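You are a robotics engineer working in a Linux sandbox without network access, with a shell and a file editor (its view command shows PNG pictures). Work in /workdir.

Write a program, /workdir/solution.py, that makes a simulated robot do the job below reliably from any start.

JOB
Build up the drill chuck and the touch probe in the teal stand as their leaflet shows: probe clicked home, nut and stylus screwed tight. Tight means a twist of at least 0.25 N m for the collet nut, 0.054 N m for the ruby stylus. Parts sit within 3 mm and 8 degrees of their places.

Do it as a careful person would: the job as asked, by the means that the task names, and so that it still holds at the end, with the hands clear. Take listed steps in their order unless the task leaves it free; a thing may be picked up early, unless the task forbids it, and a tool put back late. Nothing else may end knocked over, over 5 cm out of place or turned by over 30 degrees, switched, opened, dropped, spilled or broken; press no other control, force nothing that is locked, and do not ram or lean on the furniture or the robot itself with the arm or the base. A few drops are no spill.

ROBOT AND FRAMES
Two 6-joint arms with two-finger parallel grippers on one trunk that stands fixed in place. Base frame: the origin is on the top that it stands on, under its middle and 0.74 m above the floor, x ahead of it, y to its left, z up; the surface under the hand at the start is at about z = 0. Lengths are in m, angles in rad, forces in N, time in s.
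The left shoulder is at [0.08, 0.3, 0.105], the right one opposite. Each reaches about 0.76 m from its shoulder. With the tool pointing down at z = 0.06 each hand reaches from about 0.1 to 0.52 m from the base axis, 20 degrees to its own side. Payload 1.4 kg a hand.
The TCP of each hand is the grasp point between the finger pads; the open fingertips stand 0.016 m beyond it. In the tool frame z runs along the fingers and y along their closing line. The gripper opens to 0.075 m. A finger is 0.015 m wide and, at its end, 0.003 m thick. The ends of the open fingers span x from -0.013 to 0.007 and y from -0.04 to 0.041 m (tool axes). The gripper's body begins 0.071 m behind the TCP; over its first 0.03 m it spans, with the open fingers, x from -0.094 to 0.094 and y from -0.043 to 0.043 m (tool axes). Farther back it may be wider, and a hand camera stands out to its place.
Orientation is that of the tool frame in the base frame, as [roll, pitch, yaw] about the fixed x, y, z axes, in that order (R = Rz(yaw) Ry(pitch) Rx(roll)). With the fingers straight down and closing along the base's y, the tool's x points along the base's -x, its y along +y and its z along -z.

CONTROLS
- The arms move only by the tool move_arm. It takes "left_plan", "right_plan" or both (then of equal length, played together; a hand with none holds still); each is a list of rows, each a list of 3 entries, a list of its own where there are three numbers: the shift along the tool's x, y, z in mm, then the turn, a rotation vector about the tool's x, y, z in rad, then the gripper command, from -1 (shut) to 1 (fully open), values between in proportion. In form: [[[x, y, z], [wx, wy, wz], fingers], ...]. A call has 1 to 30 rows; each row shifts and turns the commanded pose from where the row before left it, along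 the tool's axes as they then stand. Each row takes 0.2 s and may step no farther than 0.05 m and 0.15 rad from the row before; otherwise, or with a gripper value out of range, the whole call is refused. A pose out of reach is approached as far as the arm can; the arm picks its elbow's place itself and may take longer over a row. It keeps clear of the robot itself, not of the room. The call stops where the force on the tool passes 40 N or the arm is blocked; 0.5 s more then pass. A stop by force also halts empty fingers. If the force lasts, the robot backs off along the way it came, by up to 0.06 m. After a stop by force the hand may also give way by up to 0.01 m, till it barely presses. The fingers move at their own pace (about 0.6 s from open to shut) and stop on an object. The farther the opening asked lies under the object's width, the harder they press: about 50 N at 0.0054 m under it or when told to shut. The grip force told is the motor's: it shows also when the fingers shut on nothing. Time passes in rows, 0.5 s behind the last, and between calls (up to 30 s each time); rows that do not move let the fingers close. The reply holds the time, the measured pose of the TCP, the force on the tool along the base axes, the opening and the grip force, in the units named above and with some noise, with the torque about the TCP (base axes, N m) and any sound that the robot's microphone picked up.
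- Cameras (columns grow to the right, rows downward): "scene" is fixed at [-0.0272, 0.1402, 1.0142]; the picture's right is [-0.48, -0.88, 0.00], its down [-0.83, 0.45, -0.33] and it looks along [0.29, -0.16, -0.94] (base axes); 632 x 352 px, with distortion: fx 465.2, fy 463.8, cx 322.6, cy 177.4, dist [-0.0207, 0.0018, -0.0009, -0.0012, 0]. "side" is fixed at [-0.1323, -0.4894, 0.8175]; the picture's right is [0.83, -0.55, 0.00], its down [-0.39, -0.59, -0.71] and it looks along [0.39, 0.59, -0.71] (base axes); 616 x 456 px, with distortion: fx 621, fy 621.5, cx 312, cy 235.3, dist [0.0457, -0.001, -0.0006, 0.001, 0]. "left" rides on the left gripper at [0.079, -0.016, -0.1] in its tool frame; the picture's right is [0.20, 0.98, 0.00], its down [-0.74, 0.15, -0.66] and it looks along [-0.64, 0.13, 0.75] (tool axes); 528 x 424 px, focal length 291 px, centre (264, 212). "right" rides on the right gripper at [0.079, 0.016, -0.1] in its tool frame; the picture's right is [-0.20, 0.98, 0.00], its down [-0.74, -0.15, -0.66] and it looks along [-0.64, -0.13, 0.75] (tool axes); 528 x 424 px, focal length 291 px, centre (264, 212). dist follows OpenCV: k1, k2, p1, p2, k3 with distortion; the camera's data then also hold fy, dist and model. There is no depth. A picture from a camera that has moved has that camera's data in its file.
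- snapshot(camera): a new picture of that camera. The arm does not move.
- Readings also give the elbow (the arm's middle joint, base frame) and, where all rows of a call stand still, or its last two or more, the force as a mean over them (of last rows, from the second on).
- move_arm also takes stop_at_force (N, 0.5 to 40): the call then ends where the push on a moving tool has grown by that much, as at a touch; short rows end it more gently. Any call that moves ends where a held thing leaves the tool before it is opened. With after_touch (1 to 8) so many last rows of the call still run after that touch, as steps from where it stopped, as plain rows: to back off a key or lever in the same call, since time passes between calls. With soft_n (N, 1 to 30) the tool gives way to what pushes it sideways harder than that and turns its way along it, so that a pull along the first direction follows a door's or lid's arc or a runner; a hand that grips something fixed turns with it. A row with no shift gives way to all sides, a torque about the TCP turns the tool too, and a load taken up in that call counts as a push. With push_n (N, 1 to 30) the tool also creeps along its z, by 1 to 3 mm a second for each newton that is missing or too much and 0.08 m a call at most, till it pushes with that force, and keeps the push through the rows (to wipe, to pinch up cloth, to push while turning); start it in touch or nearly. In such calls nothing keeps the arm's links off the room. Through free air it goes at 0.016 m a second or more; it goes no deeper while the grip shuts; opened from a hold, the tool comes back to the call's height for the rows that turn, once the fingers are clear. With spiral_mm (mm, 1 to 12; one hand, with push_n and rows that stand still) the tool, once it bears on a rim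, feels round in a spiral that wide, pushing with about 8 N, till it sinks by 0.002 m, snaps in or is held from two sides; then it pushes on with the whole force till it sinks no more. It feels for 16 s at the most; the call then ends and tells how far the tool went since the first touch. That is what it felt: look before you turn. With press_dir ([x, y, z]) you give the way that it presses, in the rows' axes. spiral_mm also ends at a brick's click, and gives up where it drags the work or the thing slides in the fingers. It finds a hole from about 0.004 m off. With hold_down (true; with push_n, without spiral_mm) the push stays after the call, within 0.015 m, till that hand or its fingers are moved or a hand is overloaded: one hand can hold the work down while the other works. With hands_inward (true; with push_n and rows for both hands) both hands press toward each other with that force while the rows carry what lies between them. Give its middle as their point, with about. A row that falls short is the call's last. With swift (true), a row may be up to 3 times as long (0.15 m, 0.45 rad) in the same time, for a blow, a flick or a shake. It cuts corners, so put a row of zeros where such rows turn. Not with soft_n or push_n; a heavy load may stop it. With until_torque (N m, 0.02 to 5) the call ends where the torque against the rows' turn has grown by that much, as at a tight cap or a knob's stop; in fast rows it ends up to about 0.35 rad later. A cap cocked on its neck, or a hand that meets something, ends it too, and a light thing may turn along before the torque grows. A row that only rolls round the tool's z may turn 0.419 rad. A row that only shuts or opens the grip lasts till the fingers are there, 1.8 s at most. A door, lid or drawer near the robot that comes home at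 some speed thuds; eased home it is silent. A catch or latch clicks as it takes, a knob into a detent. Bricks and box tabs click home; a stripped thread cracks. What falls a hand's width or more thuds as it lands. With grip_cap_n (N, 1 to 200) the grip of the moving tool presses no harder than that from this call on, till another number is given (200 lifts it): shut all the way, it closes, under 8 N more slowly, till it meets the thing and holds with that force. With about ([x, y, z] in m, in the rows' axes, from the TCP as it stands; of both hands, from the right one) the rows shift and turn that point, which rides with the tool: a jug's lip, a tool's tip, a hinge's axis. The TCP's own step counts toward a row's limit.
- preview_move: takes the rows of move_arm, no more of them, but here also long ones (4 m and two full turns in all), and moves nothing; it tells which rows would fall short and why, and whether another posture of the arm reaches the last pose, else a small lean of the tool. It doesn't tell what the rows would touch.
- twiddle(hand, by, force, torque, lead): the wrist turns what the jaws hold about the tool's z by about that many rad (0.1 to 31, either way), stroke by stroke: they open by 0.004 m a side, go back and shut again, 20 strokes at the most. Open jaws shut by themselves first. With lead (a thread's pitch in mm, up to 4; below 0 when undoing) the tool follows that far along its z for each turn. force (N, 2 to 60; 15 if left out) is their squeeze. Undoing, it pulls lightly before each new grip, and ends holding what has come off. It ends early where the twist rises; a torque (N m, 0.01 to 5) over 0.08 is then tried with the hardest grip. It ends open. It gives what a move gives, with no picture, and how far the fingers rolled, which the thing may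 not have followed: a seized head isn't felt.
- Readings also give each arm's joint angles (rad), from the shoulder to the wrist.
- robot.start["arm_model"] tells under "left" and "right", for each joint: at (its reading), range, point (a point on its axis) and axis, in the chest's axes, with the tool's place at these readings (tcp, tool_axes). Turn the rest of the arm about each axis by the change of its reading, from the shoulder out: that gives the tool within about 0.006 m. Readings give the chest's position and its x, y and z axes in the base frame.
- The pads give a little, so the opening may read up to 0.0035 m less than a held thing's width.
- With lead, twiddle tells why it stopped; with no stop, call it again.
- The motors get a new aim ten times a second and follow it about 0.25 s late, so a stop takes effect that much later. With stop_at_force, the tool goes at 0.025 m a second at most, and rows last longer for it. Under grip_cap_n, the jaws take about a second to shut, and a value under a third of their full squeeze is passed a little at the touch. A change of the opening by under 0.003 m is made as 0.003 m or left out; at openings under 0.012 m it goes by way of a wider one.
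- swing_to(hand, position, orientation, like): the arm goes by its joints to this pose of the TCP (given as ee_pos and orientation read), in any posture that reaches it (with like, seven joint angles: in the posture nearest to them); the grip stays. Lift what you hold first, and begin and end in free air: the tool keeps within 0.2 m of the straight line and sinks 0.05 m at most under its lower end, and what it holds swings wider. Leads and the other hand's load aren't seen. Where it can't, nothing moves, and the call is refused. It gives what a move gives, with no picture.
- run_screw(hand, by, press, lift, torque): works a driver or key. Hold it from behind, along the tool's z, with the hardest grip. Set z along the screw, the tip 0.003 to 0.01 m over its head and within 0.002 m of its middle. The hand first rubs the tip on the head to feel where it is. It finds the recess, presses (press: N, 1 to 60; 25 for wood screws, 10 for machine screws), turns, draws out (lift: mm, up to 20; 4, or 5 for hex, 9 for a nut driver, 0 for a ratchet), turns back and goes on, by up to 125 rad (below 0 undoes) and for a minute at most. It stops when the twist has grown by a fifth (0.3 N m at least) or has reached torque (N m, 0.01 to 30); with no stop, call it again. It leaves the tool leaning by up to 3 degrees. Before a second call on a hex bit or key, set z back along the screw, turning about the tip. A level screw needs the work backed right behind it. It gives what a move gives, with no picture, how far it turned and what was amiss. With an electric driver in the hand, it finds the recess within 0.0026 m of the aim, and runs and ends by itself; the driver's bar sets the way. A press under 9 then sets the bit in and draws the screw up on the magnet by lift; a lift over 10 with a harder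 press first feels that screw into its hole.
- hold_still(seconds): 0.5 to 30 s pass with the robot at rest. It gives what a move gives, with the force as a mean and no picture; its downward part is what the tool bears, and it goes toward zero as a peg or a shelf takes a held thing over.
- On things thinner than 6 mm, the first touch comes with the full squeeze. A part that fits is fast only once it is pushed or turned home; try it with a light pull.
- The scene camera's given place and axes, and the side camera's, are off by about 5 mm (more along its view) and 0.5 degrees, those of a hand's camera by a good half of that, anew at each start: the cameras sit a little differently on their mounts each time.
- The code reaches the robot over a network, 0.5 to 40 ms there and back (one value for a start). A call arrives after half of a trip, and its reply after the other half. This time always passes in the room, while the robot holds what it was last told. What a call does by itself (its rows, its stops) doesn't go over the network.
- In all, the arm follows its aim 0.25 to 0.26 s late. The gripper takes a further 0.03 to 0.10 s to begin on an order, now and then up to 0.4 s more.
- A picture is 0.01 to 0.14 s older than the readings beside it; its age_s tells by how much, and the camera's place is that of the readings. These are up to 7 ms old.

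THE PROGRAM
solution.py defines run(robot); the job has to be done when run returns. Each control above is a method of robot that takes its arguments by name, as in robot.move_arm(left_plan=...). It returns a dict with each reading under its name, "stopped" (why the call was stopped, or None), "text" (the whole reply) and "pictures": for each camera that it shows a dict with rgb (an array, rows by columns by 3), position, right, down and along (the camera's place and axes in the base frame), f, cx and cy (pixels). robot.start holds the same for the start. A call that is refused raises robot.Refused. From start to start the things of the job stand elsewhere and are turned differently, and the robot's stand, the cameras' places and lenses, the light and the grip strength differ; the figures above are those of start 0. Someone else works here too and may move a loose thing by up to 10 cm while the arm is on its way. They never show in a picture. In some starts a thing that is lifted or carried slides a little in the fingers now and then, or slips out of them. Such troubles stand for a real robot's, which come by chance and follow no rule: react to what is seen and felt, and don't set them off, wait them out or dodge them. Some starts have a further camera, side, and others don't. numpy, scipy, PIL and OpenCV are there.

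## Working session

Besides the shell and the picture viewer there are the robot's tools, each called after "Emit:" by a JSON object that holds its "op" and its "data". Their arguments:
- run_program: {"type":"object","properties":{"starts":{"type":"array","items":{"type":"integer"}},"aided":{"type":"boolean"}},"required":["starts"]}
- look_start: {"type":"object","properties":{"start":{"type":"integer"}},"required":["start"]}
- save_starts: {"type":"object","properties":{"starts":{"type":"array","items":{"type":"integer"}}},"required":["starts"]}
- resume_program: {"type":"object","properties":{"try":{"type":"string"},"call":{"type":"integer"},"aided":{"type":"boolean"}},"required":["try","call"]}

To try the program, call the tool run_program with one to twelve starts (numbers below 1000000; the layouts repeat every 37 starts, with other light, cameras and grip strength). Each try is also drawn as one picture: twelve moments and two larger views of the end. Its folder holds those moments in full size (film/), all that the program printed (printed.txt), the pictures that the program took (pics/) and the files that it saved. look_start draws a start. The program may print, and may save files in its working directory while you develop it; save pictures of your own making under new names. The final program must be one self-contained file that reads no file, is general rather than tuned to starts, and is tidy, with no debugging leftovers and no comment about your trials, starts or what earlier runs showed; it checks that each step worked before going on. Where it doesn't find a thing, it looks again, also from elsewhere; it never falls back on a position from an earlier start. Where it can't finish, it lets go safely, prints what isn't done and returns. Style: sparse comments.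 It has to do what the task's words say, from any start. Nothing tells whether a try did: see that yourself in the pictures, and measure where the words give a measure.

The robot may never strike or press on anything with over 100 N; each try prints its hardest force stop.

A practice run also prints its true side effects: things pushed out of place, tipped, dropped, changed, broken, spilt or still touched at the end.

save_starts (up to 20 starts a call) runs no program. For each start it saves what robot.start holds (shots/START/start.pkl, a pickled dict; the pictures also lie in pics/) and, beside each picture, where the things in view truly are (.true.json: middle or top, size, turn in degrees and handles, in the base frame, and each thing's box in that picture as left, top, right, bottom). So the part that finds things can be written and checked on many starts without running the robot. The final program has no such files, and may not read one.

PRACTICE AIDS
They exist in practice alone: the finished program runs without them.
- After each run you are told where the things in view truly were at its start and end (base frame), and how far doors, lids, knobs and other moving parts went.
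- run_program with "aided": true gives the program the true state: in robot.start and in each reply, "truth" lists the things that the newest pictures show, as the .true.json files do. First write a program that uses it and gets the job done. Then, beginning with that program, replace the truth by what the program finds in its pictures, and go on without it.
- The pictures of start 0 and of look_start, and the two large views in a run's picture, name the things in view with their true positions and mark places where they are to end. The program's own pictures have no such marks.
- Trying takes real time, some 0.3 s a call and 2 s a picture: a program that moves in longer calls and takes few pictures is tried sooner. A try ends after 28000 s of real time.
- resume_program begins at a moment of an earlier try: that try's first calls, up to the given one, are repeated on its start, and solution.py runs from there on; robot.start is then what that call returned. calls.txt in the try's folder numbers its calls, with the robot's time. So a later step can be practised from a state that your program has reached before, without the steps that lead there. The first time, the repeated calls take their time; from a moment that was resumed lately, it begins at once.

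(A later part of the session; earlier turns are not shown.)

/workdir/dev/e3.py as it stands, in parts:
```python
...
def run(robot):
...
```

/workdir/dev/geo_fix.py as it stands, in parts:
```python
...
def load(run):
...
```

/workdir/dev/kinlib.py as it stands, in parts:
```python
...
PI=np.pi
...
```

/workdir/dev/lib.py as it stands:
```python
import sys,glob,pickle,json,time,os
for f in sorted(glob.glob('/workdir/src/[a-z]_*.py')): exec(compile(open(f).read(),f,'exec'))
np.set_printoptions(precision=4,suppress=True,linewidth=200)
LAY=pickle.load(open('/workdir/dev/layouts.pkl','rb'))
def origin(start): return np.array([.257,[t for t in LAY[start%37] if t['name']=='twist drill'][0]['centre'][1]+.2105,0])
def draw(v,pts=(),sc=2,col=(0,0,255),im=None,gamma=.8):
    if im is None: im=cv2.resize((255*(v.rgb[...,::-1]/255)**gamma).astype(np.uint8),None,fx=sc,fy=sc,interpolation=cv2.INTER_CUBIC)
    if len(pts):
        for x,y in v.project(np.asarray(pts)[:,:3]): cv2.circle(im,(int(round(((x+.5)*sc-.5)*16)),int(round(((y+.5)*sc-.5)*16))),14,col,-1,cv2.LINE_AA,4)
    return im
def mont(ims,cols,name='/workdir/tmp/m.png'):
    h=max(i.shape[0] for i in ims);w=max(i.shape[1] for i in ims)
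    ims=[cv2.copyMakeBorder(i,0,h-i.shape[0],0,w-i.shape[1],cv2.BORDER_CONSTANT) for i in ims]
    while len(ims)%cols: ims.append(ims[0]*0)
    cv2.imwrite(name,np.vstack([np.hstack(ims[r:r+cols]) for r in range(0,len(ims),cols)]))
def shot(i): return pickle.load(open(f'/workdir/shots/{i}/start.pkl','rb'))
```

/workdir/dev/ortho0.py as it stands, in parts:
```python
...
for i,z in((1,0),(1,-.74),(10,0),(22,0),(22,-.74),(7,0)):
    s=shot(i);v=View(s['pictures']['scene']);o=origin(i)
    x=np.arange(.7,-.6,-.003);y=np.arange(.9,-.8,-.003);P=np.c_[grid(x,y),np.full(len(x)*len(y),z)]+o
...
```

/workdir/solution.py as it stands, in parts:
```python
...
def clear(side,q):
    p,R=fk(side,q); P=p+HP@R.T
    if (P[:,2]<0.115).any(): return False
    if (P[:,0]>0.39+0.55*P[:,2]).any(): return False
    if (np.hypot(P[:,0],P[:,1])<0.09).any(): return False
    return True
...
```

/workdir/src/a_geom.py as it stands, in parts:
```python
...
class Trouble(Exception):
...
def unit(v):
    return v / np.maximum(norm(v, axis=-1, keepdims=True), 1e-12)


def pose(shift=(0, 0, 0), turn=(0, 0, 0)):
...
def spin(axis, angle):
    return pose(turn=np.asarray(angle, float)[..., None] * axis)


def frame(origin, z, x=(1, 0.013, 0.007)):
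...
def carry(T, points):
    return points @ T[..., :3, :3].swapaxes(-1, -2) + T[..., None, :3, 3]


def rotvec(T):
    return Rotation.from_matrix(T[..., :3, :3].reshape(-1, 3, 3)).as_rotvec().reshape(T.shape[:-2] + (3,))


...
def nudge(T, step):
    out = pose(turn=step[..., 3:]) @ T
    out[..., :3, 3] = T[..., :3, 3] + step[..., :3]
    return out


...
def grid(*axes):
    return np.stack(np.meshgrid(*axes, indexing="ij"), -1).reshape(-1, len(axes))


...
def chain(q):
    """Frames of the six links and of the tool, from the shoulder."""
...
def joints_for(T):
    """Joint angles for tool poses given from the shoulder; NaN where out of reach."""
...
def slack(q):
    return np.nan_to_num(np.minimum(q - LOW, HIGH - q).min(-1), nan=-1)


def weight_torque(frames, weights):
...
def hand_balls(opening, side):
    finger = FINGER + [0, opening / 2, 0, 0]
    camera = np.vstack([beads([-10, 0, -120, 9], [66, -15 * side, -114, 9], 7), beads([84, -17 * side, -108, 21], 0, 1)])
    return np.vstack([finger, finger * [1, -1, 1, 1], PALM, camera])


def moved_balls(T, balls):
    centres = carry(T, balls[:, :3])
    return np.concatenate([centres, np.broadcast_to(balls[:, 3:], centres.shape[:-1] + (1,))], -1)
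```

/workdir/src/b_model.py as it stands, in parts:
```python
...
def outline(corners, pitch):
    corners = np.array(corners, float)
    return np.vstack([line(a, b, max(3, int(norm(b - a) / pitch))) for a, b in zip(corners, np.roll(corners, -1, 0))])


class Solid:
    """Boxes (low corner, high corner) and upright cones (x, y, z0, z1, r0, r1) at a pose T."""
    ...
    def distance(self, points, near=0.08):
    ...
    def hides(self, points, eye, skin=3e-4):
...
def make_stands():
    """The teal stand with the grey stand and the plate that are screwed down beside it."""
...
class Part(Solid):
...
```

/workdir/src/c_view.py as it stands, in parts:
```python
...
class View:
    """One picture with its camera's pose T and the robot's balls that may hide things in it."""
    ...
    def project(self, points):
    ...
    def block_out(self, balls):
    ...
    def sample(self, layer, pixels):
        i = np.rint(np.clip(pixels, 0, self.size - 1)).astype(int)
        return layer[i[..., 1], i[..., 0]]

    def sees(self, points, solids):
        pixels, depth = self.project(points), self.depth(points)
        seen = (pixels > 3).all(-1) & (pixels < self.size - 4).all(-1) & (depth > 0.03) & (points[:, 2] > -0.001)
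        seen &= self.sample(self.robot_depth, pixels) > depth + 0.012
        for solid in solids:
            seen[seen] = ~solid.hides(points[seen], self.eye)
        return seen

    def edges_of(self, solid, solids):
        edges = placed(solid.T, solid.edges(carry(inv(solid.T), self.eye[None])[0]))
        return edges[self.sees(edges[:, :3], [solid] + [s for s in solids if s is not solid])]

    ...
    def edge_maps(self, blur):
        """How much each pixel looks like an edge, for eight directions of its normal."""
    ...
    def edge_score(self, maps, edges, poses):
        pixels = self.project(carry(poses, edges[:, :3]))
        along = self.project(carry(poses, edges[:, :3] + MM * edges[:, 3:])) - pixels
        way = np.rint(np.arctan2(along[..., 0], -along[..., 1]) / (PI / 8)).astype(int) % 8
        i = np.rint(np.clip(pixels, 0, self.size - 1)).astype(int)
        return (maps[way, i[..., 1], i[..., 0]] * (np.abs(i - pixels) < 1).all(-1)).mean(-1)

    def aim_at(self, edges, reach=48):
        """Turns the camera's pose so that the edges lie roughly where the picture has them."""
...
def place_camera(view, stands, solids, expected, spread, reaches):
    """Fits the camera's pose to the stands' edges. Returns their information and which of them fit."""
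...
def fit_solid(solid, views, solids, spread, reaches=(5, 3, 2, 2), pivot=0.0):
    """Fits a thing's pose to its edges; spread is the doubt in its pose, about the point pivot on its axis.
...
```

```bash
cd /workdir/dev; cat > dead.py <<'E'
from lib import *
from scipy.optimize import least_squares
def rd(r,s): T=np.eye(4);T[:3,3]=r[s+'_ee_pos'];T[:3,:3]=Rotation.from_euler('xyz',r[s+'_orientation']).as_matrix();return T
for run in('006_start0','006_start7','006_start9'):
  L=pickle.load(open(f'../runs/{run}/log.pkl','rb'))
  for s,k in(('left',1),('right',-1)):
    B=inv(pose([.06,.3*k,.105]));C0=rd(L[0][2],s);C=np.eye(4);rows=[];prev={}
    for n,a,r in L[1:]:
        if n=='move_arm' and s+'_plan' in a:
            for t,w,g in a[s+'_plan']: Cp=C;C=C@pose(np.array(t)/1000,w)
        if n=='hold_still' and s+'_plan' in prev: rows.append((C,Cp,rd(r,s)))
        prev=a
    C,Cp,Rd=np.array(rows).transpose(1,0,2,3);qr=joints_for(B@Rd);d=joints_for(B@C0@C)-joints_for(B@C0@Cp);tau=weight_torque(chain(qr),LINK_MASS)
    def f(x): return ((qr-joints_for(B@C0@pose(x[:3],x[3:6])@C)-x[6:12]*np.sign(d)-x[12:18]*tau)*(np.abs(d)>.01)).ravel()*1000
    o=least_squares(f,np.zeros(18),loss='soft_l1');print(run[-6:],s[0],(o.x*1000).round(1).reshape(3,6).tolist(),o.fun.reshape(-1,6).std(0).round(1))
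    if run=='006_start9' and s=='left': print(np.c_[d*1000,1000*(qr-joints_for(B@C0@pose(o.x[:3],o.x[3:6])@C))][:14].round(1))
print([r['text'] for n,a,r in L if n=='move_arm'][5])
E
python dead.py
```

```text
start0 l [[0.9, -0.1, -0.1, -0.7, 0.6, -1.3], [-3.2, -5.0, -4.5, -2.8, -5.3, -3.7], [-7.8, 0.2, -0.5, 2.4, 2.8, 0.0]] [2.8 2.8 4.2 3.5 2.  3.5]
start0 r [[0.9, -0.9, 0.5, 2.9, 0.2, 0.2], [-1.6, -6.1, -2.3, -4.3, -5.2, -2.7], [119.0, 0.7, -1.2, -2.5, -9.3, 0.0]] [2.4 3.5 4.7 3.6 4.  2.9]
start7 l [[0.2, 0.7, 0.3, 0.8, 2.0, 1.8], [-1.9, -5.0, -3.7, -6.5, -4.8, -3.4], [-11.5, 0.4, -0.9, 2.9, -8.4, 0.0]] [3.6 3.8 4.5 3.8 2.2 4.6]
start7 r [[-0.0, -0.7, -1.9, -6.0, -3.8, -1.2], [-1.6, -7.4, -5.5, -5.9, -5.6, -3.7], [0.1, 1.4, 0.0, 9.9, 15.3, 0.0]] [3.9 4.1 6.5 3.4 2.  3.3]
start9 l [[0.1, 0.2, 1.6, 0.6, -0.6, -0.2], [-2.2, -5.7, -4.3, -3.6, -4.9, -4.8], [0.0, 0.7, -1.3, 9.8, -0.2, 0.0]] [1.8 3.  4.8 3.1 2.  2.7]
[[-104.2   45.3  -17.4   -8.8  -25.9   79.8    4.     5.7  -18.    21.1    3.9   -4.2]
 [  -2.7  -87.4  109.1  -75.5   14.5 -102.     1.     4.1  -14.    13.6   -1.6    5.1]
 [   0.3   57.2  -62.2   60.2   17.2  108.6    0.3   -6.3    3.    -4.6   -6.    -6. ]
 [ -13.4  -68.6   77.7  -77.5    9.   -95.6   -4.1    7.8  -13.1   13.4    3.9   10.2]
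 [  32.5   82.2  -73.8   48.4  -75.5   52.7   -2.1   -8.3    2.8   -5.2    4.9   -1.9]
 [   8.4  -87.    82.7  -54.8   -0.7  -95.6    2.9   11.8  -11.1    8.9   -0.7   -2.9]
 [ -33.4   54.1  -87.4   68.6   47.   123.6    3.3   -2.8    2.3   -5.3   -4.8   -3.4]
 [  17.2   68.5   19.9    5.    23.    16.8   -4.3   -3.6   -1.3    0.3   -5.7   -4.3]
 [ -11.6   -7.4  -15.4    0.2   -7.7 -124.5    0.4   11.1   -1.4    3.1    3.1    8.6]
 [  -1.5  -22.6   33.7   -4.6    2.6 -126.7    1.9    8.    -9.4    5.9   -3.2    4.3]
 [ -71.8  157.4 -124.5   20.9   77.5  140.     1.4   -1.7    1.4   -6.8   -5.7   -7.6]
 [ 104.2  -75.    94.7  -29.9 -110.9  -23.3   -1.8    6.2   -4.4    0.     5.4    6.4]
 [-122.6   66.3  -83.9   -1.6  121.1   51.7   -2.4   -0.5   -1.3    0.6   -3.    -4.4]
 [  54.6  -66.6   80.3  -35.4  -71.8 -150.1   -6.1    5.    -7.7    7.8   12.7    5.5]]
start9 r [[-0.8, 1.3, 0.8, 1.3, 2.8, -0.0], [-1.6, -1.9, -3.1, -3.2, -3.7, -3.2], [-8.2, -1.1, 0.8, 1.5, -9.5, 0.0]] [3.3 2.8 3.8 2.6 2.  4.5]
clock: 16.5
left_ee_pos: [0.2155, 0.0706, 0.1481]
left_orientation: [-2.733, 0.728, 2.552]
left_contact_force: [3.3, 0.1, -0.2]
left_wrist_torque: [-0.03, 0.06, -0.12]
left_opening: 0.075
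left_grasp_force: 0.0
left_joint angles: [0.791, -0.524, 0.0, 2.292, 0.593, 1.3, 0.155]
left_elbow: [-0.019, 0.3791, 0.334]
right_ee_pos: [0.2527, -0.4197, 0.2598]
right_orientation: [-3.136, 0.602, 2.644]
right_contact_force: [0.4, -0.4, 0.6]
right_wrist_torque: [-0.01, -0.02, -0.04]
right_opening: 0.075
right_grasp_force: 0.1
right_joint angles: [-0.571, -0.412, 0.0, 1.655, 1.299, 1.534, -0.059]
right_elbow: [-0.012, -0.2538, 0.3469]
left joints allow a turn about the tool's z of: [2.269, -1.92]
chest position: [-0.0, 0.0001, 0.1048]
chest axes: [[1.0, 0.0, 0.0], [0.0, 1.0, 0.0], [0.0, 0.0, 1.0]]
```

```bash
cd /workdir; cat > src/d_arm.py <<'E'


# ---------------------------------------------------------------- one arm

# Doubt in: joint zeros, camera shift and turn, shoulder shift and turn, flex per N m, play of the first joint.
DOUBT = np.r_[[0.04] * 6, [0.003] * 3, [0.005] * 3, 0.015, 0.015, 0.005, 0.02, 0.02, 0.001, 0.001, 0.002, 0.005, 0.006, 0.002]
USUAL = np.r_[np.zeros(18), 0.0007, 0.002, 0.008, 0.01, -0.002]
PICTURE_SCATTER = np.diag([4e-4] * 3 + [1.5e-3] * 3) ** 2
STICTION = np.array([0.003, 0.005, 0.005, 0.004, 0.005, 0.004])


class Arm:
    """Joint angles q are always as read; poses are true ones, after calibration."""

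    def __init__(self, cell, name):
        self.cell, self.name = cell, name
        self.side = k = 1 if name == "left" else -1
        self.shoulder = pose([0.06, 0.3 * k, 0.105])
        self.mount = frame([0.0787, -0.0163 * k, -0.1002], [-0.6429, 0.1332 * k, 0.7543], [0.2028 * k, 0.9792, 0])
        self.errors, self.doubt = USUAL.copy(), np.diag(DOUBT ** 2)
        self.sights = []
        self.bias = np.eye(4)
        self.q, self.play = None, 0.0
        self.load, self.load_pose = None, None
        self.fingers = 1.0

    def read(self, reply):
        T = pose(reply[self.name + "_ee_pos"], Rotation.from_euler("xyz", reply[self.name + "_orientation"]).as_rotvec())
        q = joints_for(inv(self.shoulder) @ T)
        if self.q is None:
            self.aim = q
        else:
            self.play = np.clip(self.play + (q[0] - self.q[0]) / 0.002, -1, 1)
        self.q = q
        self.opening = reply[self.name + "_opening"]
        self.force = np.array(reply[self.name + "_contact_force"])
        self.torque = np.array(reply[self.name + "_wrist_torque"])

    def strain(self, q):
        """What bends the joints: the weight on the second to fifth, and the side of its play that the first lies on."""
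        weights = LINK_MASS + ([(6, self.load.mass, self.load_pose[:3, 3])] if self.load else [])
        torque = weight_torque(chain(np.nan_to_num(q)), weights)
        return np.concatenate([torque[..., 1:5], np.full(q.shape[:-1] + (1,), self.play)], -1)

    def bend(self, strain, errors):
        return errors[:6] + (errors[18:] * strain) @ np.eye(6)[[1, 2, 3, 4, 0]]

    def root(self, errors):
        return self.cell.robot_pose @ self.shoulder @ pose(errors[12:15], errors[15:18])

    def lens(self, errors=None):
        return nudge(self.mount, (self.errors if errors is None else errors)[6:12])

    def camera_model(self, q, strain, errors):
        return self.root(errors) @ chain(q + self.bend(strain, errors))[-1] @ self.lens(errors)

    def camera_slopes(self, q, strain):
        T = self.camera_model(q, strain, self.errors)
        return T, np.stack([gap(T, self.camera_model(q, strain, self.errors + e)) for e in 1e-5 * np.eye(len(DOUBT))], -1) / 1e-5

    def calibrate(self):
        q, strain, seen, information = map(np.array, zip(*self.sights))
        weight = information @ inv(np.eye(6) + PICTURE_SCATTER @ information)
        for _ in range(2):
            T, J = self.camera_slopes(q, strain)
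            miss = gap(T, seen)
            w = weight
            for _ in range(3):
                self.doubt = inv(np.einsum("nia,nij,njb->ab", J, w, J, optimize=True) + np.diag(DOUBT ** -2))
                step = self.doubt @ (np.einsum("nia,nij,nj->a", J, w, miss, optimize=True) + (USUAL - self.errors) / DOUBT ** 2)
                rest = miss - J @ step
                w = weight / (1 + np.einsum("ni,nij,nj->n", rest, weight, rest) / 25)[:, None, None]
            self.errors = self.errors + step

    def frames(self, q):
        root = self.bias @ self.root(self.errors)
        return [root @ F for F in chain(q + self.bend(self.strain(q), self.errors))]

    @property
    def tool(self):
        return self.frames(self.q)[-1]

    def solve(self, T):
        q = joints_for(inv(self.bias @ self.root(self.errors)) @ T)
        return q - self.bend(self.strain(q - self.errors[:6]), self.errors)

    def balls(self, q, opening=None):
        """The balls of the links, and those of the hand."""
        frames = self.frames(q)
        links = np.concatenate([moved_balls(frames[j], b) for j, b in LINK_BALLS.items()], -2)
        return links, moved_balls(frames[-1], hand_balls(self.opening if opening is None else opening, self.side))

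    def follow(self, path, **options):
        """Plays a list of joint aims, one row each. Returns why it stopped short, or None."""
        for i in range(0, len(path), 30):
            aims = np.vstack([self.aim, path[i:i + 30]])
            T = chain(aims)[-1]
            steps = inv(T[:-1]) @ T[1:]
            rows = [[(s[:3, 3] / MM).tolist(), w.tolist(), float(self.fingers)] for s, w in zip(steps, rotvec(steps))]
            reply = self.cell.ask("move_arm", **{self.name + "_plan": rows}, **options)
            self.aim = aims[-1]
            if reply["stopped"]:
                self.aim = self.q
                return reply["stopped"]
        return None

    def rows_through(self, corners, pace=1.0):
        """Joint aims along straight joint moves from the present aim, easing in and out."""
        corners = np.vstack([self.aim, corners])
        fine = np.vstack([corners[:1]] + [np.linspace(a, b, 21)[1:] for a, b in zip(corners, corners[1:])])
        T = chain(fine)[-1]
        steps = gap(T[:-1], T[1:])
        length = np.maximum.reduce([norm(steps[:, :3], axis=1) / 0.03, norm(steps[:, 3:], axis=1) / 0.095,
                                    np.abs(np.diff(fine, axis=0)).max(1) / 0.12]) / pace
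        length = np.r_[0, np.cumsum(length + 1e-9)]
        t = np.linspace(0, 1, int(length[-1]) + 2)[1:]
        at = length[-1] * (t - 0.4 * np.sin(2 * PI * t) / (2 * PI))
        return np.column_stack([np.interp(at, length, column) for column in fine.T])

    def settle(self, q, within=0.0005, tries=6):
        """Leads the aim on until the readings are at q."""
        goal = chain(q)[-1]
        for _ in range(tries):
            miss = gap(chain(self.q)[-1], goal)
            if max(norm(miss[:3]), 0.08 * norm(miss[3:])) < within:
                return True
            self.follow(self.rows_through([self.aim + q - self.q]))
        return False
E
cat > src/e_cell.py <<'E'


# ---------------------------------------------------------------- the work place

ROOM = 0.36, 0.54
BEYOND_PLATE = [(-90, -410, 0), (75, -272, 36)], [(-110, -800, 0), (90, -410, 75)]


class Cell:
    """Both arms, what stands round them, and the ways between."""

    def __init__(self, robot):
        self.robot = robot
        self.random = np.random.default_rng(0)
        self.robot_pose = np.eye(4)
        self.arms = [Arm(self, "left"), Arm(self, "right")]
        self.stands = make_stands()
        self.parts = {name: Part(name) for name in PROFILES}
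        self.furniture = []
        self.floor = 0.13
        self.heard = ""
        for arm in self.arms:
            arm.read(robot.start)

    def ask(self, control, **arguments):
        reply = getattr(self.robot, control)(**arguments)
        if "left_ee_pos" in reply:
            self.heard += reply["text"]
            for arm in self.arms:
                arm.read(reply)
                if arm.load:
                    arm.load.T = arm.tool @ arm.load_pose
        return reply

    def other(self, arm):
        return self.arms[arm is self.arms[0]]

    def solids(self, *without):
        return [self.stands] + [p for p in self.parts.values() if p.T is not None and p not in without]

    def room_for(self, balls, without=()):
        """The least distance of each set of balls from the bench and what stands on it."""
        centres, radii = balls[..., :3], balls[..., 3]
        free = np.minimum.reduce([centres[..., 2] - self.floor, ROOM[0] - centres[..., 0], ROOM[1] - centres[..., 1]])
        for solid in self.solids(*without) + self.furniture:
            free = np.minimum(free, solid.distance(centres))
        return (free - radii).min(-1)

    def clearance(self, arm, q, opening=None, without=(), alone=False):
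        links, hand = arm.balls(q, opening)
        if arm.load:
            hand = np.concatenate([hand, moved_balls(arm.frames(q)[-1] @ arm.load_pose, arm.load.balls)], -2)
        moving = np.concatenate([links[..., 3:, :], hand], -2)
        free = self.room_for(moving, (arm.load, *without))
        other = self.other(arm)
        other_links, other_hand = other.balls(other.q)
        pairs = [(hand[..., ::4, :], links[..., :6, :]),
                 (moving[..., ::2, :], other_links[:2] if alone else np.vstack([other_links, other_hand[::3]]))]
        for a, b in pairs:
            apart = np.sqrt(np.abs((a[..., :3] ** 2).sum(-1)[..., None] + (b[..., :3] ** 2).sum(-1)[..., None, :]
                                   - 2 * a[..., :3] @ b[..., :3].swapaxes(-1, -2)))
            free = np.minimum(free, (apart - a[..., 3:] - b[..., None, :, 3]).min((-1, -2)) - 0.02)
        return free

    def route(self, arm, goal, margin=0.018):
        """Corners of a free way in joint space, or None."""
        start = arm.q
        ends = np.array([start, goal])
        end_room = self.clearance(arm, ends) - 0.002

        def free(a, b):
            q = np.linspace(a, b, int(np.abs(b - a).max() / 0.03) + 2)
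            need = np.minimum(margin, (end_room + 0.02 * np.abs(q[:, None] - ends).max(-1)).min(1))
            return all((self.clearance(arm, q[part]) >= need[part]).all() for part in (slice(2, None, 5), slice(None)))

        def shorten(way):
            while len(way) > 1:
                way = way[next(i for i in range(len(way) - 1, 0, -1) if i == 1 or free(way[0], way[i])):]
                yield way[0]

        if free(start, goal):
            return [goal]
        trees = [[start]], [[goal]]
        for spread in (0.15, 0.25, 0.4, 0.6, 0.8, 1.0):
            along = self.random.uniform(0, 1, (80, 1))
            vias = start + along * (goal - start) + spread * self.random.normal(size=(80, 6)) * [0.6, 0.7, 0.7, 1, 1, 1]
            vias = np.clip(vias, LOW + 0.05, HIGH - 0.05)
            vias = vias[self.clearance(arm, vias) > margin + 0.005]
            for via in vias[np.argsort(norm(vias[:, None] - ends, axis=-1).sum(1))][:15]:
                links = []
                for tree in trees:
                    nearest = min(tree, key=lambda branch: norm(branch[-1] - via))
                    links.append(next((b for b in ([tree[0]] + [nearest] * (nearest is not tree[0])) if free(b[-1], via)), None))
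                    if links[-1]:
                        tree.append(links[-1] + [via])
                if all(links):
                    return list(shorten(links[0] + [via] + links[1][::-1]))
        return None

    def travel(self, arm, goal, pace=1.0):
        way = self.route(arm, goal)
        if way is None:
            return False
        stopped = arm.follow(arm.rows_through(way, pace))
        if stopped:
            raise Trouble(f"the {arm.name} arm was stopped on its way: {stopped}")
        return True

    def picture(self, camera, T=None):
        view = View(self.ask("snapshot", camera=camera)["pictures"][camera], T)
        if T is None:
            view.T = self.robot_pose @ view.T
        view.block_out(np.vstack([balls for arm in self.arms for balls in arm.balls(arm.q)]))
        return view

    def look(self, arm, wait=0.5):
        """A picture from the hand, placed by the stands' edges; it also adds to the arm's calibration."""
        if wait:
            self.ask("hold_still", seconds=wait)
        strain = arm.strain(arm.q)
        expected, J = arm.camera_slopes(arm.q, strain)
        spread = J @ arm.doubt @ J.T + PICTURE_SCATTER
        arm.bias = np.eye(4)
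        view = self.picture(arm.name, expected)
        solids = self.solids() + self.furniture
        doubt = 290 * np.sqrt(np.trace(spread[3:, 3:]) + np.trace(spread[:3, :3]) / 0.25 ** 2)
        edges = view.edges_of(self.stands, solids)
        for search in (doubt > 4, True):
            view.T = expected
            if search and len(edges) > 80:
                view.aim_at(edges[::len(edges) // 120 + 1])
            information, fits = place_camera(view, self.stands, solids, expected, spread, (6, 4, 3, 2, 2) if search else (4, 3, 2))
            miss = gap(expected, view.T)
            view.placed = fits.sum() > (100 if search else 20) and fits.mean() > 0.55 and miss @ inv(spread) @ miss < 60
            if view.placed or search:
                break
        view.fits = fits
        if view.placed:
            arm.sights.append((arm.q, strain, view.T, information))
            arm.calibrate()
            arm.bias = view.T @ inv(arm.camera_model(arm.q, strain, arm.errors))
        else:
            view.T = expected
        if arm.load:
            arm.load.T = arm.tool @ arm.load_pose
        return view

    def viewpoints(self, arm, target, near, far, n=1500, steepest=0.25):
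        """Joint angles from which the hand's camera has the target in sight."""
        r = self.random
        ways = unit(r.normal(size=(n, 3)))
        ways[:, 2] = np.abs(ways[:, 2])
        ways = ways[ways[:, 2] > steepest]
        n = len(ways)
        cameras = frame(target + ways * r.uniform(near, far, (n, 1)), -ways, r.normal(size=(n, 3)))
        cameras = cameras @ pose(turn=r.uniform([-0.38, -0.3, 0], [-0.2, 0.3, 0], (n, 3)))
        q = arm.solve(cameras @ inv(arm.lens()))
        q = q[slack(q) > 0.06]
        return q[self.clearance(arm, q) > 0.025] if len(q) else q

    def sight_of(self, arm, q, points, without=()):
        """Which points the hand's camera would see from q."""
        T = arm.frames(q)[-1] @ arm.lens()
        x, y, depth = carry(inv(T), points).T
        seen = (depth > 0.04) & (np.abs(x) < 0.85 * depth) & (y > -0.68 * depth) & (y < 0.4 * depth)
        seen &= (y < -0.2 * depth) | (np.abs(x) < 0.2 * depth) | (np.abs(x) > 0.55 * depth + y)
        for solid in self.solids(*without) + self.furniture:
            seen[seen] = ~solid.hides(points[seen], T[:3, 3])
        other = self.other(arm)
        links, hand = other.balls(other.q)
        balls = np.vstack([links, hand[hand[:, 3] > 0.004]])
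        rays, to_balls = points[seen] - T[:3, 3], balls[:, :3] - T[:3, 3]
        along = unit(rays) @ to_balls.T
        seen[seen] = ~((along > 0) & (along < norm(rays, axis=1)[:, None])
                       & ((to_balls ** 2).sum(1) - along ** 2 < balls[:, 3] ** 2)).any(1)
        return seen
E
cat > dev/scenefit.py <<'E'
from lib import *
def tealness(rgb):
    r,g,b=np.moveaxis(np.log(rgb+8.),-1,0); return np.minimum(g,b)-r
def find_stands(view,stands):
    places=np.c_[grid(np.arange(.1,.5,.006),np.arange(-.5,.55,.006))]
    places=np.c_[places,0*places[:,0]]
    teal=tealness(view.image)
    spots=np.array([(0,0,72),(24,0,72),(-24,0,72),(27,25,72),(-27,25,72),(27,-25,72),(-27,-25,72)])*MM
    t=np.sort(view.sample(teal,view.project(places[:,None]+spots)),1)[:,2]
    places=places[np.argsort(-t)[:500]]
    poses=pose(places[:,None],np.radians(np.arange(-30,31,2))[:,None]*Z).reshape(-1,4,4)
    stands.T=pose(places.mean(0));edges=stands.own_edges[:0]
    e=stands.own_edges;e=e[view.sees(carry(stands.T,e[:,:3]),[stands])];e=e[::len(e)//150+1]
    sc=view.edge_score(view.edge_maps(1.2),e,poses);stands.T=poses[sc.argmax()]
    fit=fit_solid(stands,[view],[],np.diag([.01,.01,.004,.005,.005,.03])**2,(3,3,2,2))
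    return sc.max(),fit[:2]
for i in range(40):
    s=shot(i);v=View(s['pictures']['scene']);st=make_stands();t0=time.time()
    v.block_out(np.vstack([b for n,k in(('left',1),('right',-1)) for B in[pose([.06,.3*k,.105])] for T in[pose(s[n+'_ee_pos'],Rotation.from_euler('xyz',s[n+'_orientation']).as_rotvec())] for F in[chain(joints_for(inv(B)@T))] for b in[moved_balls(B@F[j],bb) for j,bb in LINK_BALLS.items()]+[moved_balls(T,hand_balls(.075,k))]]))
    sc,fit=find_stands(v,st);print(i,'%.2f %.2f %d'%(sc,*fit),(gap(pose(origin(i)),st.T)*1000).round(),'%.1f'%(time.time()-t0),end=' | ' if i%2==0 else '\n')
E
cd dev; python scenefit.py
```

```text
0 0.28 0.96 504 [ -0.  -3. -14.   4.   3.  -3.] 0.7 | 1 0.30 0.96 564 [-3. -4. -7. -1.  2.  0.] 0.5
2 0.32 0.95 565 [-9. -1. -6.  0.  6.  1.] 0.5 | 3 0.28 0.93 515 [  4.  -3. -11.  -3.  -1.  -2.] 0.5
4 0.35 0.96 604 [11. -1. -5. -0. -4.  0.] 0.5 | 5 0.22 0.96 403 [ -5. -17.  -3.  -1.  -1.  -2.] 0.5
6 0.25 0.91 572 [-5. -8.  2. -2.  1.  1.] 0.5 | 7 0.38 0.95 658 [ 4. -8.  2. -5. -2.  2.] 0.5
8 0.35 0.97 615 [ 1. -8. -2. -4. -2. -4.] 0.5 | 9 0.30 0.94 650 [ 1.  1.  3.  2. -0. -4.] 0.5
10 0.31 0.93 602 [-4.  1. -5. -0.  1.  4.] 0.5 | 11 0.34 0.95 607 [ 3. 11. -3.  2. -4.  4.] 0.5
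12 0.35 0.93 602 [  5. -11.  -3.  -3.   1.  -9.] 0.5 | 13 0.15 0.96 381 [ 6.  2. -3.  1.  1.  1.] 0.4
14 0.11 0.37 637 [ -36. -455.    1.    1.    0. -160.] 0.5 | 15 0.35 0.95 606 [ 5. -5. -4. -0. -2. -5.] 0.5
16 0.12 0.35 605 [ -32. -446.   -1.   -0.    0.  -60.] 0.5 | 17 0.32 0.94 659 [-10.  -6.   5.  -2.   1.   1.] 0.6
18 0.13 0.94 281 [-4. -6. -5.  2. -1.  1.] 0.5 | 19 0.37 0.97 519 [-4. -5. -8. -1.  3.  8.] 0.5
20 0.32 0.91 645 [-4. -1.  2.  0.  1.  0.] 0.6 | 21 0.29 0.92 610 [15.  3. -1.  1. -8. -5.] 0.6
22 0.34 0.92 569 [  2. -11.  -5.  -2.  -1.  -6.] 0.4 | 23 0.36 0.96 553 [-4. -4. -3. -0. -0.  5.] 0.5
24 0.31 0.95 569 [ 2. 10. -6. -0. -5.  2.] 0.5 | 25 0.34 0.93 584 [ 8.  1. -4.  1. -3. -1.] 0.5
26 0.28 0.96 512 [ -7.  12. -17.   9.   2.   6.] 0.5 | 27 0.32 0.96 517 [  5.  -6. -10.  -2.  -1.  -2.] 0.5
28 0.34 0.95 604 [-11.   2.  -3.   3.   3.  -7.] 0.4 | 29 0.32 0.93 457 [ 4. -2. -9. -5.  3. -4.] 0.5
30 0.35 0.90 568 [-8. -3. -4. -2.  4.  9.] 0.4 | 31 0.30 0.96 565 [ 5.  9. -7.  5. -2. -8.] 0.5
32 0.34 0.96 614 [-5. 14. -3.  7.  5. -5.] 0.4 | 33 0.32 0.95 606 [-5.  2. -3. -0. -0.  4.] 0.4
34 0.21 0.93 411 [ 9.  7. -2.  2. -3. -8.] 0.5 | 35 0.32 0.92 640 [ 4. -3.  2. -3. -2.  3.] 0.5
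36 0.31 0.92 579 [-2.  6.  4.  1. -2. -1.] 0.4 | 37 0.31 0.92 645 [ 5.  4.  3.  1. -2.  8.] 0.5
38 0.32 0.93 650 [ 0.  9.  2.  3. -1.  2.] 0.5 | 39 0.27 0.93 659 [ -5.  -4.   4.  -4.   1. -11.] 0.4
```

```bash
cd /workdir; sed -i 's/\[0.005\] \* 3, 0.015, 0.015, 0.005,/[0.005] * 3, 0.02, 0.02, 0.005,/' src/d_arm.py
cat > src/f_survey.py <<'E'


# ---------------------------------------------------------------- getting to know the place

RESTING = np.array([0, -0.6, 0.1, -0.3, 0, 0])


def find_stands(view):
    """The stands' pose in the frame that the view's pose is given in, or None."""
    stands = make_stands()
    red, green, blue = np.moveaxis(np.log(view.image + 8), -1, 0)
    places = grid(np.arange(0.1, 0.5, 0.006), np.arange(-0.5, 0.55, 0.006), [0])
    spots = np.array([(0, 0, 72), (24, 0, 72), (-24, 0, 72), (27, 25, 72), (-27, 25, 72), (27, -25, 72), (-27, -25, 72)]) * MM
    teal = np.sort(view.sample(np.minimum(green, blue) - red, view.project(places[:, None] + spots)), 1)[:, 2]
    places = places[np.argsort(-teal)[:500]]
    poses = pose(places[:, None], np.radians(np.arange(-30, 31, 2))[:, None] * Z).reshape(-1, 4, 4)
    stands.T = pose(places.mean(0))
    edges = stands.own_edges[~stands.hides(carry(stands.T, stands.own_edges[:, :3]), view.eye)]
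    stands.T = poses[view.edge_score(view.edge_maps(1.2), edges[::len(edges) // 150 + 1], poses).argmax()]
    share, count, _ = fit_solid(stands, [view], [], np.diag([0.01, 0.01, 0.004, 0.005, 0.005, 0.03]) ** 2, (3, 3, 2, 2))
    return stands.T if share > 0.75 and count > 300 else None


def find_leaflet(views, y_from, y_to):
    """A leaning leaflet. Where none is made out, the whole strip at the back of the bench is kept clear."""
    lean = spin(Y, 0.475)
    sheet = Solid([(0, -210, 0), (60, 210, 297)], edges=outline([(0, -210, 0), (0, 210, 0), (0, 210, 297), (0, -210, 297)], 9))
    x, y, yaw = grid(np.arange(0.09, 0.27, 0.006), np.arange(y_from, y_to, 0.008), np.radians(np.arange(-16, 17, 2))).T
    poses = pose(np.column_stack([x, y, 0 * x]), yaw[:, None] * Z) @ lean
    sheet.T = poses[sum(view.edge_score(view.edge_maps(1.5), sheet.own_edges[::2], poses) for view in views).argmax()]
    share, count, _ = fit_solid(sheet, views, [], np.diag([0.01, 0.01, 0.002, 0.003, 0.01, 0.03]) ** 2, (3, 2, 2))
    if share * count > 35 and share > 0.6:
        return sheet
    return Solid([(0, y_from / MM - 210, 0), (60, y_to / MM + 210, 297)], T=pose([0.14, 0, 0]) @ lean)


def find_place(cell):
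    """Raises the hands, and finds the stands and what else must be kept clear of."""
    for arm in cell.arms:
        arm.follow(arm.rows_through([arm.q - [0, 0.3, 0, 0, 0, 0]]))
    for headings in ((0.55, -0.55), (-0.7, -0.55), (0.55, 0.7), (0.0, 0.0)):
        for arm, heading in zip(cell.arms, headings):
            arm.follow(arm.rows_through([RESTING + [heading, 0, 0, 0, 0, 0]]))
        cell.ask("hold_still", seconds=0.5)
        views = [cell.picture(name) for name in ("scene", "side") if name in cell.robot.start["pictures"]]
        found = [(view, T) for view in views for T in [find_stands(view)] if T is not None]
        if found:
            break
    else:
        raise Trouble("the teal stand was not found")
    T = found[0][1]
    cell.robot_pose = inv(frame(T[:3, 3] * [1, 1, 0], Z, T[:3, 0]))
    for view, T in found:
        view.T = inv(T) @ view.T
    views = [view for view, _ in found]
    mounts = [[(20, y - 102, 0), (100, y + 102, 6)] for y in (-300, 300)]
    post = Solid(mounts, [(0, 0, 0, 35, 54, 54), (0, 0, 35, 110, 42, 42), (0, 0, 110, 560, 30, 30), (0, 0, 560, 900, 170, 170)], cell.robot_pose)
    cell.furniture = [post, Solid(BEYOND_PLATE), find_leaflet(views, -0.22, 0.22), find_leaflet(views, -0.68, -0.42)]
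    return views


def rest(cell, arm):
    """Takes an arm up and out of the way."""
    away = np.sign(cell.robot_pose[1, 3] + 0.3 * arm.side + 0.06 * arm.side)
    for heading in (0.7 * away, 0.4 * away, 0, -0.4 * away):
        q = RESTING + [heading, 0, 0, 0, 0, 0]
        if np.abs(arm.q - q).max() < 0.05 or cell.clearance(arm, q) > 0.03 and cell.travel(arm, q):
            return


def survey(cell, counts):
    """Pictures from both hands that between them calibrate the arms and show the whole bench."""
    spots = grid(np.arange(-0.28, 0.18, 0.035), np.arange(-0.32, 0.35, 0.035), [0.02])
    spots = spots[np.minimum.reduce([s.distance(spots) for s in [cell.stands] + cell.furniture]) > 0.008]
    marks = cell.stands.own_edges[::16, :3]
    shown, views = np.zeros(len(spots)), []
    for arm, count in zip(cell.arms, counts):
        for _ in range(count):
            targets = spots[np.argsort(shown + 0.3 * cell.random.random(len(spots)))[:6]] * cell.random.uniform(0, 0.8, (6, 1))
            q = np.vstack([cell.viewpoints(arm, target, 0.24, 0.42, 500, 0.45)[:12] for target in targets])
            if not len(q):
                continue
            T, J = arm.camera_slopes(q, arm.strain(q))
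            learnt = np.linalg.slogdet(np.eye(6) + J @ arm.doubt @ J.swapaxes(1, 2) @ inv(PICTURE_SCATTER))[1]
            seen = np.array([cell.sight_of(arm, one, np.vstack([spots, marks])) for one in q])
            sharp = seen[:, :len(spots)] * np.minimum(1, 0.33 / norm(spots - T[:, None, :3, 3], axis=-1)) ** 2
            marked = np.minimum(seen[:, len(spots):].sum(1) / (14 if arm.sights else 24), 1) ** 2
            score = marked * (learnt + 3) + 0.08 * sharp @ 0.3 ** shown - 1.5 * np.abs(q - arm.q).max(1)
            for i in np.argsort(-score)[:5]:
                if cell.travel(arm, q[i]):
                    views.append(cell.look(arm))
                    shown += sharp[i]
                    break
        rest(cell, arm)
    return views
E
cat > dev/harness.py <<'E'


# ---- dev harness
import pickle, time, os, sys, traceback
np.set_printoptions(precision=4, suppress=True, linewidth=200)
LOGF = open('dev.txt', 'w')
def say(*a):
    print(*a, file=LOGF, flush=True)
def mm(v): return (np.asarray(v) * 1000).round(1)
class Log:
    def __init__(s, robot):
        s.r = robot; s.log = [('start', {}, robot.start)]; s.start = robot.start; s.Refused = robot.Refused; s.truth = {}; s.note(robot.start); s.n = 0
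    def note(s, r):
        for t in r.get('truth') or []: s.truth[t['name']] = t
    def __getattr__(s, n):
        def f(**k):
            r = getattr(s.r, n)(**k); s.log.append((n, k, r)); s.note(r); s.last = r if 'clock' in r else s.__dict__.get('last')
            return r
        return f
    def save(s):
        out = []
        for n, k, r in s.log:
            r = dict(r); r['pictures'] = {a: dict(b) for a, b in dict(r.get('pictures', {})).items()}; out.append((n, k, r))
        pickle.dump(out, open('log.pkl', 'wb'))
def flat(o):
    if isinstance(o, (Cell,)): return ('@cell',)
    if isinstance(o, (View, Solid, Arm)): return ('@', type(o).__name__, {k: (('@part', v.name) if k == 'load' and v else flat(v)) for k, v in o.__dict__.items() if k != 'image'})
    if isinstance(o, list): return [flat(x) for x in o]
    if isinstance(o, dict): return {k: flat(x) for k, x in o.items()}
    return o
def unflat(o, cell):
    if isinstance(o, tuple) and len(o) and isinstance(o[0], str):
        if o[0] == '@cell': return cell
        if o[0] == '@part': return cell.parts[o[1]]
        if o[0] == '@':
            x = object.__new__(globals()[o[1]]); x.__dict__.update({k: unflat(v, cell) for k, v in o[2].items()})
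            if o[1] == 'View': x.image = cv2.GaussianBlur(x.rgb.astype(np.float32), (0, 0), 0.6)
            return x
    if isinstance(o, list): return [unflat(x, cell) for x in o]
    if isinstance(o, dict): return {k: unflat(x, cell) for k, x in o.items()}
    return o
def dump(cell, name, **extra):
    d = {k: flat(v) for k, v in cell.__dict__.items() if k != 'robot'}
    pickle.dump((d, flat(extra)), open(name + '.pkl', 'wb')); say('state', name, 'clock', cell.robot.last['clock'])
def restore(robot, path):
    d, extra = pickle.load(open(path, 'rb')); cell = object.__new__(Cell); cell.robot = robot
    cell.parts = unflat(d.pop('parts'), cell)
    for k, v in d.items(): setattr(cell, k, unflat(v, cell))
    return cell, unflat(extra, cell)
TRUE = {'chuck': 'collet chuck', 'shank': 'probe shank', 'probe': 'touch probe', 'collet': 'gold collet', 'drill': 'twist drill', 'nut': 'collet nut', 'stylus': 'ruby stylus'}
E
sed -i '1,2d' dev/harness.py; sed -i '1i\\n' dev/harness.py
cat > build.sh <<'E'
#!/bin/bash
cd /workdir
if [ -n "$1" ]; then cat src/[a-z]_*.py dev/harness.py dev/$1.py > solution.py; else cat src/[a-z]_*.py > solution.py; fi
python -m py_compile solution.py && wc -l solution.py
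E
chmod +x build.sh
cat > dev/x1.py <<'E'
def run(robot):
    r=Log(robot)
    try:
        cell=Cell(r);t=time.time()
        wide=find_place(cell);say(cell.robot_pose[:3,3],[f.T[:3,3] for f in cell.furniture[2:]],[f.own_edges is None for f in cell.furniture[2:]])
        views=survey(cell,(8,7))
        say([(v.placed,len(v.fits),round(v.fits.mean(),2)) for v in views])
        for a in cell.arms: say(mm(a.errors));say(mm(np.sqrt(np.diag(a.doubt))))
        dump(cell,'survey',views=views,wide=wide)
        print(sum(v.placed for v in views),len(views),r.last['clock'],round(time.time()-t))
    finally:
        r.save()
E
echo "exec(open('/workdir/dev/harness.py').read().replace(\"open('dev.txt', 'w')\",'sys.stdout'))" >> dev/lib.py
./build.sh x1; cd dev; python -c "
from lib import *
print(chain(RESTING)[-1]+pose([.06,.3,.105])-np.eye(4), slack(RESTING))"
```

```text
951 solution.py
[[-0.6967  0.      0.7174  0.2589]
 [ 0.      1.      0.      0.3   ]
 [-0.7174  0.     -0.6967  0.294 ]
 [ 0.      0.      0.      1.    ]] 0.22999999999999998
```

Emit:
{"op": "run_program", "data": {"starts": [0,14], "aided": true}}

```text
start 0: the program ran to its end; ended at 9 s after 7 calls; force stops 0; side effects: none; picture: runs/008_start0/film.png
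truly, at the start (base frame, m): collet chuck middle [0.347, 0.047, 0.022], turned 165.0 degrees; gold collet middle [0.127, 0.047, 0.016], turned -58.0 degrees; twist drill middle [0.199, -0.14, 0.052], turned -90.0 degrees; probe shank middle [0.409, 0.224, 0.018], turned 171.0 degrees; collet nut middle [0.271, -0.085, 0.032], turned -100.0 degrees; touch probe middle [0.38, 0.127, 0.02], turned 4.0 degrees; ruby stylus middle [0.261, -0.14, 0.047], turned -90.0 degrees; aluminium billet middle [0.301, -0.3, 0.018], turned -2.0 degrees; brass wedge middle [0.303, -0.219, 0.016], turned -87.0 degrees; leaflet middle [0.514, -0.48, 0.133], turned -90.0 degrees; fixed jaw middle [0.21, -0.302, 0.011], turned -92.0 degrees; sliding jaw middle [0.21, -0.238, 0.011], turned -92.0 degrees; leaflet middle [0.53, 0.072, 0.133], turned -90.0 degrees; aluminium billet middle [0.301, -0.66, 0.018], turned 2.0 degrees; fixed jaw middle [0.21, -0.658, 0.011], turned 92.0 degrees
truly, at the end (base frame, m): collet chuck middle [0.347, 0.047, 0.022], turned 165.0 degrees; gold collet middle [0.127, 0.047, 0.016], turned -58.0 degrees; twist drill middle [0.199, -0.14, 0.052], turned -90.0 degrees; probe shank middle [0.409, 0.224, 0.018], turned 171.0 degrees; collet nut middle [0.271, -0.085, 0.032], turned -100.0 degrees; touch probe middle [0.38, 0.127, 0.02], turned 4.0 degrees; ruby stylus middle [0.261, -0.14, 0.047], turned -90.0 degrees; fixed jaw middle [0.21, -0.302, 0.011], turned -92.0 degrees; aluminium billet middle [0.301, -0.3, 0.018], turned -2.0 degrees; sliding jaw middle [0.21, -0.238, 0.011], turned -92.0 degrees; brass wedge middle [0.303, -0.219, 0.016], turned -87.0 degrees; leaflet middle [0.514, -0.48, 0.133], turned -90.0 degrees; fixed jaw middle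 [0.21, -0.658, 0.011], turned 92.0 degrees; aluminium billet middle [0.301, -0.66, 0.018], turned 2.0 degrees; sliding jaw middle [0.21, -0.722, 0.011], turned 92.0 degrees
0 0 8.5 11

start 14: the program ran to its end; ended at 8 s after 7 calls; force stops 0; side effects: none; picture: runs/008_start14/film.png
truly, at the start (base frame, m): collet chuck middle [0.137, 0.544, 0.022], turned -116.0 degrees; gold collet middle [0.386, 0.193, 0.016], turned -51.0 degrees; twist drill middle [0.199, 0.16, 0.052], turned -90.0 degrees; probe shank middle [0.406, 0.368, 0.052], turned -9.0 degrees; collet nut middle [0.25, 0.204, 0.032], turned -88.0 degrees; touch probe middle [0.359, 0.293, 0.02], turned -19.0 degrees; ruby stylus middle [0.261, 0.16, 0.047], turned -90.0 degrees; leaflet middle [0.525, 0.336, 0.133], turned -88.0 degrees; aluminium billet middle [0.301, -0.36, 0.018], turned 2.0 degrees; leaflet middle [0.514, -0.18, 0.133], turned -90.0 degrees; fixed jaw middle [0.21, -0.358, 0.011], turned 92.0 degrees; brass wedge middle [0.303, 0.081, 0.016], turned -87.0 degrees; sliding jaw middle [0.21, 0.062, 0.011], turned -92.0 degrees; aluminium billet middle [0.301, 0.0, 0.018], turned -2.0 degrees; fixed jaw middle [0.21, -0.002, 0.011], turned -92.0 degrees
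truly, at the end (base frame, m): collet chuck middle [0.137, 0.544, 0.022], turned -116.0 degrees; gold collet middle [0.386, 0.193, 0.016], turned -51.0 degrees; twist drill middle [0.199, 0.16, 0.052], turned -90.0 degrees; probe shank middle [0.406, 0.368, 0.052], turned -9.0 degrees; collet nut middle [0.25, 0.204, 0.032], turned -88.0 degrees; touch probe middle [0.359, 0.293, 0.02], turned -19.0 degrees; ruby stylus middle [0.261, 0.16, 0.047], turned -90.0 degrees; sliding jaw middle [0.21, -0.422, 0.011], turned 92.0 degrees; fixed jaw middle [0.21, -0.358, 0.011], turned 92.0 degrees; aluminium billet middle [0.301, -0.36, 0.018], turned 2.0 degrees; leaflet middle [0.525, 0.336, 0.133], turned -88.0 degrees; leaflet middle [0.514, -0.18, 0.133], turned -90.0 degrees; brass wedge middle [0.303, 0.081, 0.016], turned -87.0 degrees; sliding jaw middle [0.21, 0.062, 0.011], turned -92.0 degrees
0 0 8.3 11
```

```bash
cd /workdir; sed -i 's/moving = np.concatenate(\[links\[..., 3:, :\], hand\], -2)/moving = np.concatenate([links[..., 5:, :], hand], -2)/' src/e_cell.py; ./build.sh x1; cat runs/008_start*/dev.txt; cd dev; python - <<'E'
from lib import *
class Fake:
    start=shot(0)
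cell,ex=restore(Fake(),'../runs/008_start0/survey.pkl');a=cell.arms[0]
print(cell.clearance(a,a.q));t=time.time();q=cell.viewpoints(a,np.zeros(3),.24,.42,500,.45);print(len(q),time.time()-t)
E
```

```text
951 solution.py
[-0.2566 -0.0681  0.    ] [array([0.1883, 0.0048, 0.0025]), array([ 0.171 , -0.5536,  0.0001])] [False, False]
[]
[ 0.   0.   0.   0.   0.   0.   0.   0.   0.   0.   0.   0.   0.   0.   0.   0.   0.   0.   0.7  2.   8.  10.  -2. ]
[40. 40. 40. 40. 40. 40.  3.  3.  3.  5.  5.  5. 20. 20.  5. 20. 20.  1.  1.  2.  5.  6.  2.]
[ 0.   0.   0.   0.   0.   0.   0.   0.   0.   0.   0.   0.   0.   0.   0.   0.   0.   0.   0.7  2.   8.  10.  -2. ]
[40. 40. 40. 40. 40. 40.  3.  3.  3.  5.  5.  5. 20. 20.  5. 20. 20.  1.  1.  2.  5.  6.  2.]
state survey clock 8.5
[-0.2633 -0.3767  0.    ] [array([ 0.1876, -0.0358,  0.0018]), array([ 0.1758, -0.5506,  0.0034])] [False, False]
[]
[ 0.   0.   0.   0.   0.   0.   0.   0.   0.   0.   0.   0.   0.   0.   0.   0.   0.   0.   0.7  2.   8.  10.  -2. ]
[40. 40. 40. 40. 40. 40.  3.  3.  3.  5.  5.  5. 20. 20.  5. 20. 20.  1.  1.  2.  5.  6.  2.]
[ 0.   0.   0.   0.   0.   0.   0.   0.   0.   0.   0.   0.   0.   0.   0.   0.   0.   0.   0.7  2.   8.  10.  -2. ]
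[40. 40. 40. 40. 40. 40.  3.  3.  3.  5.  5.  5. 20. 20.  5. 20. 20.  1.  1.  2.  5.  6.  2.]
state survey clock 8.3
0.061971501000157886
1 0.0067462921142578125
```

```bash
cd /workdir; python - <<'E'
s=open('src/e_cell.py').read()
a=s.index("    def viewpoints(");b=s.index("    def sight_of(")
s=s[:a]+'''    def viewpoints(self, arm, target, near, far, count, steepest=0.25):
        """Joint angles from which the hand's camera has the target in its picture, above the fingers."""
        r, n = self.random, 12000
        ways = unit(r.normal(size=(n, 3)))
        ways[:, 2] = np.abs(ways[:, 2])
        cameras = frame(target + ways * r.uniform(near, far, (n, 1)), -ways, r.normal(size=(n, 3)))
        cameras = cameras @ pose(turn=r.uniform([-0.4, -0.35, 0], [-0.2, 0.35, 0], (n, 3)))
        q = arm.solve(cameras[ways[:, 2] > steepest] @ inv(arm.lens()), roughly=True)
        q = q[slack(q) > 0.06][:3 * count]
        return q[self.clearance(arm, q) > 0.025][:count] if len(q) else q

'''+s[b:]
open('src/e_cell.py','w').write(s)
s=open('src/d_arm.py').read()
s=s.replace('''    def solve(self, T):
        q = joints_for(inv(self.bias @ self.root(self.errors)) @ T)
        return q - self.bend(self.strain(q - self.errors[:6]), self.errors)''','''    def solve(self, T, roughly=False):
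        q = joints_for(inv(self.bias @ self.root(self.errors)) @ T)
        return q - (self.errors[:6] if roughly else self.bend(self.strain(q - self.errors[:6]), self.errors))''')
open('src/d_arm.py','w').write(s)
s=open('src/f_survey.py').read()
s=s.replace("cell.viewpoints(arm, target, 0.24, 0.42, 500, 0.45)[:12]","cell.viewpoints(arm, target, 0.22, 0.42, 15, 0.4)")
open('src/f_survey.py','w').write(s)
E
./build.sh x1; cd dev; python - <<'E'
from lib import *
class Fake:
    start=shot(0)
for r in(0,14):
  cell,ex=restore(Fake(),f'../runs/008_start{r}/survey.pkl')
  for a in cell.arms:
    t=time.time();q=cell.viewpoints(a,np.zeros(3),.22,.42,1000,.4);print(len(q),time.time()-t)
E
```

```text
949 solution.py
52 0.20480728149414062
100 0.14241480827331543
16 0.09691500663757324
16 0.05249381065368652
```

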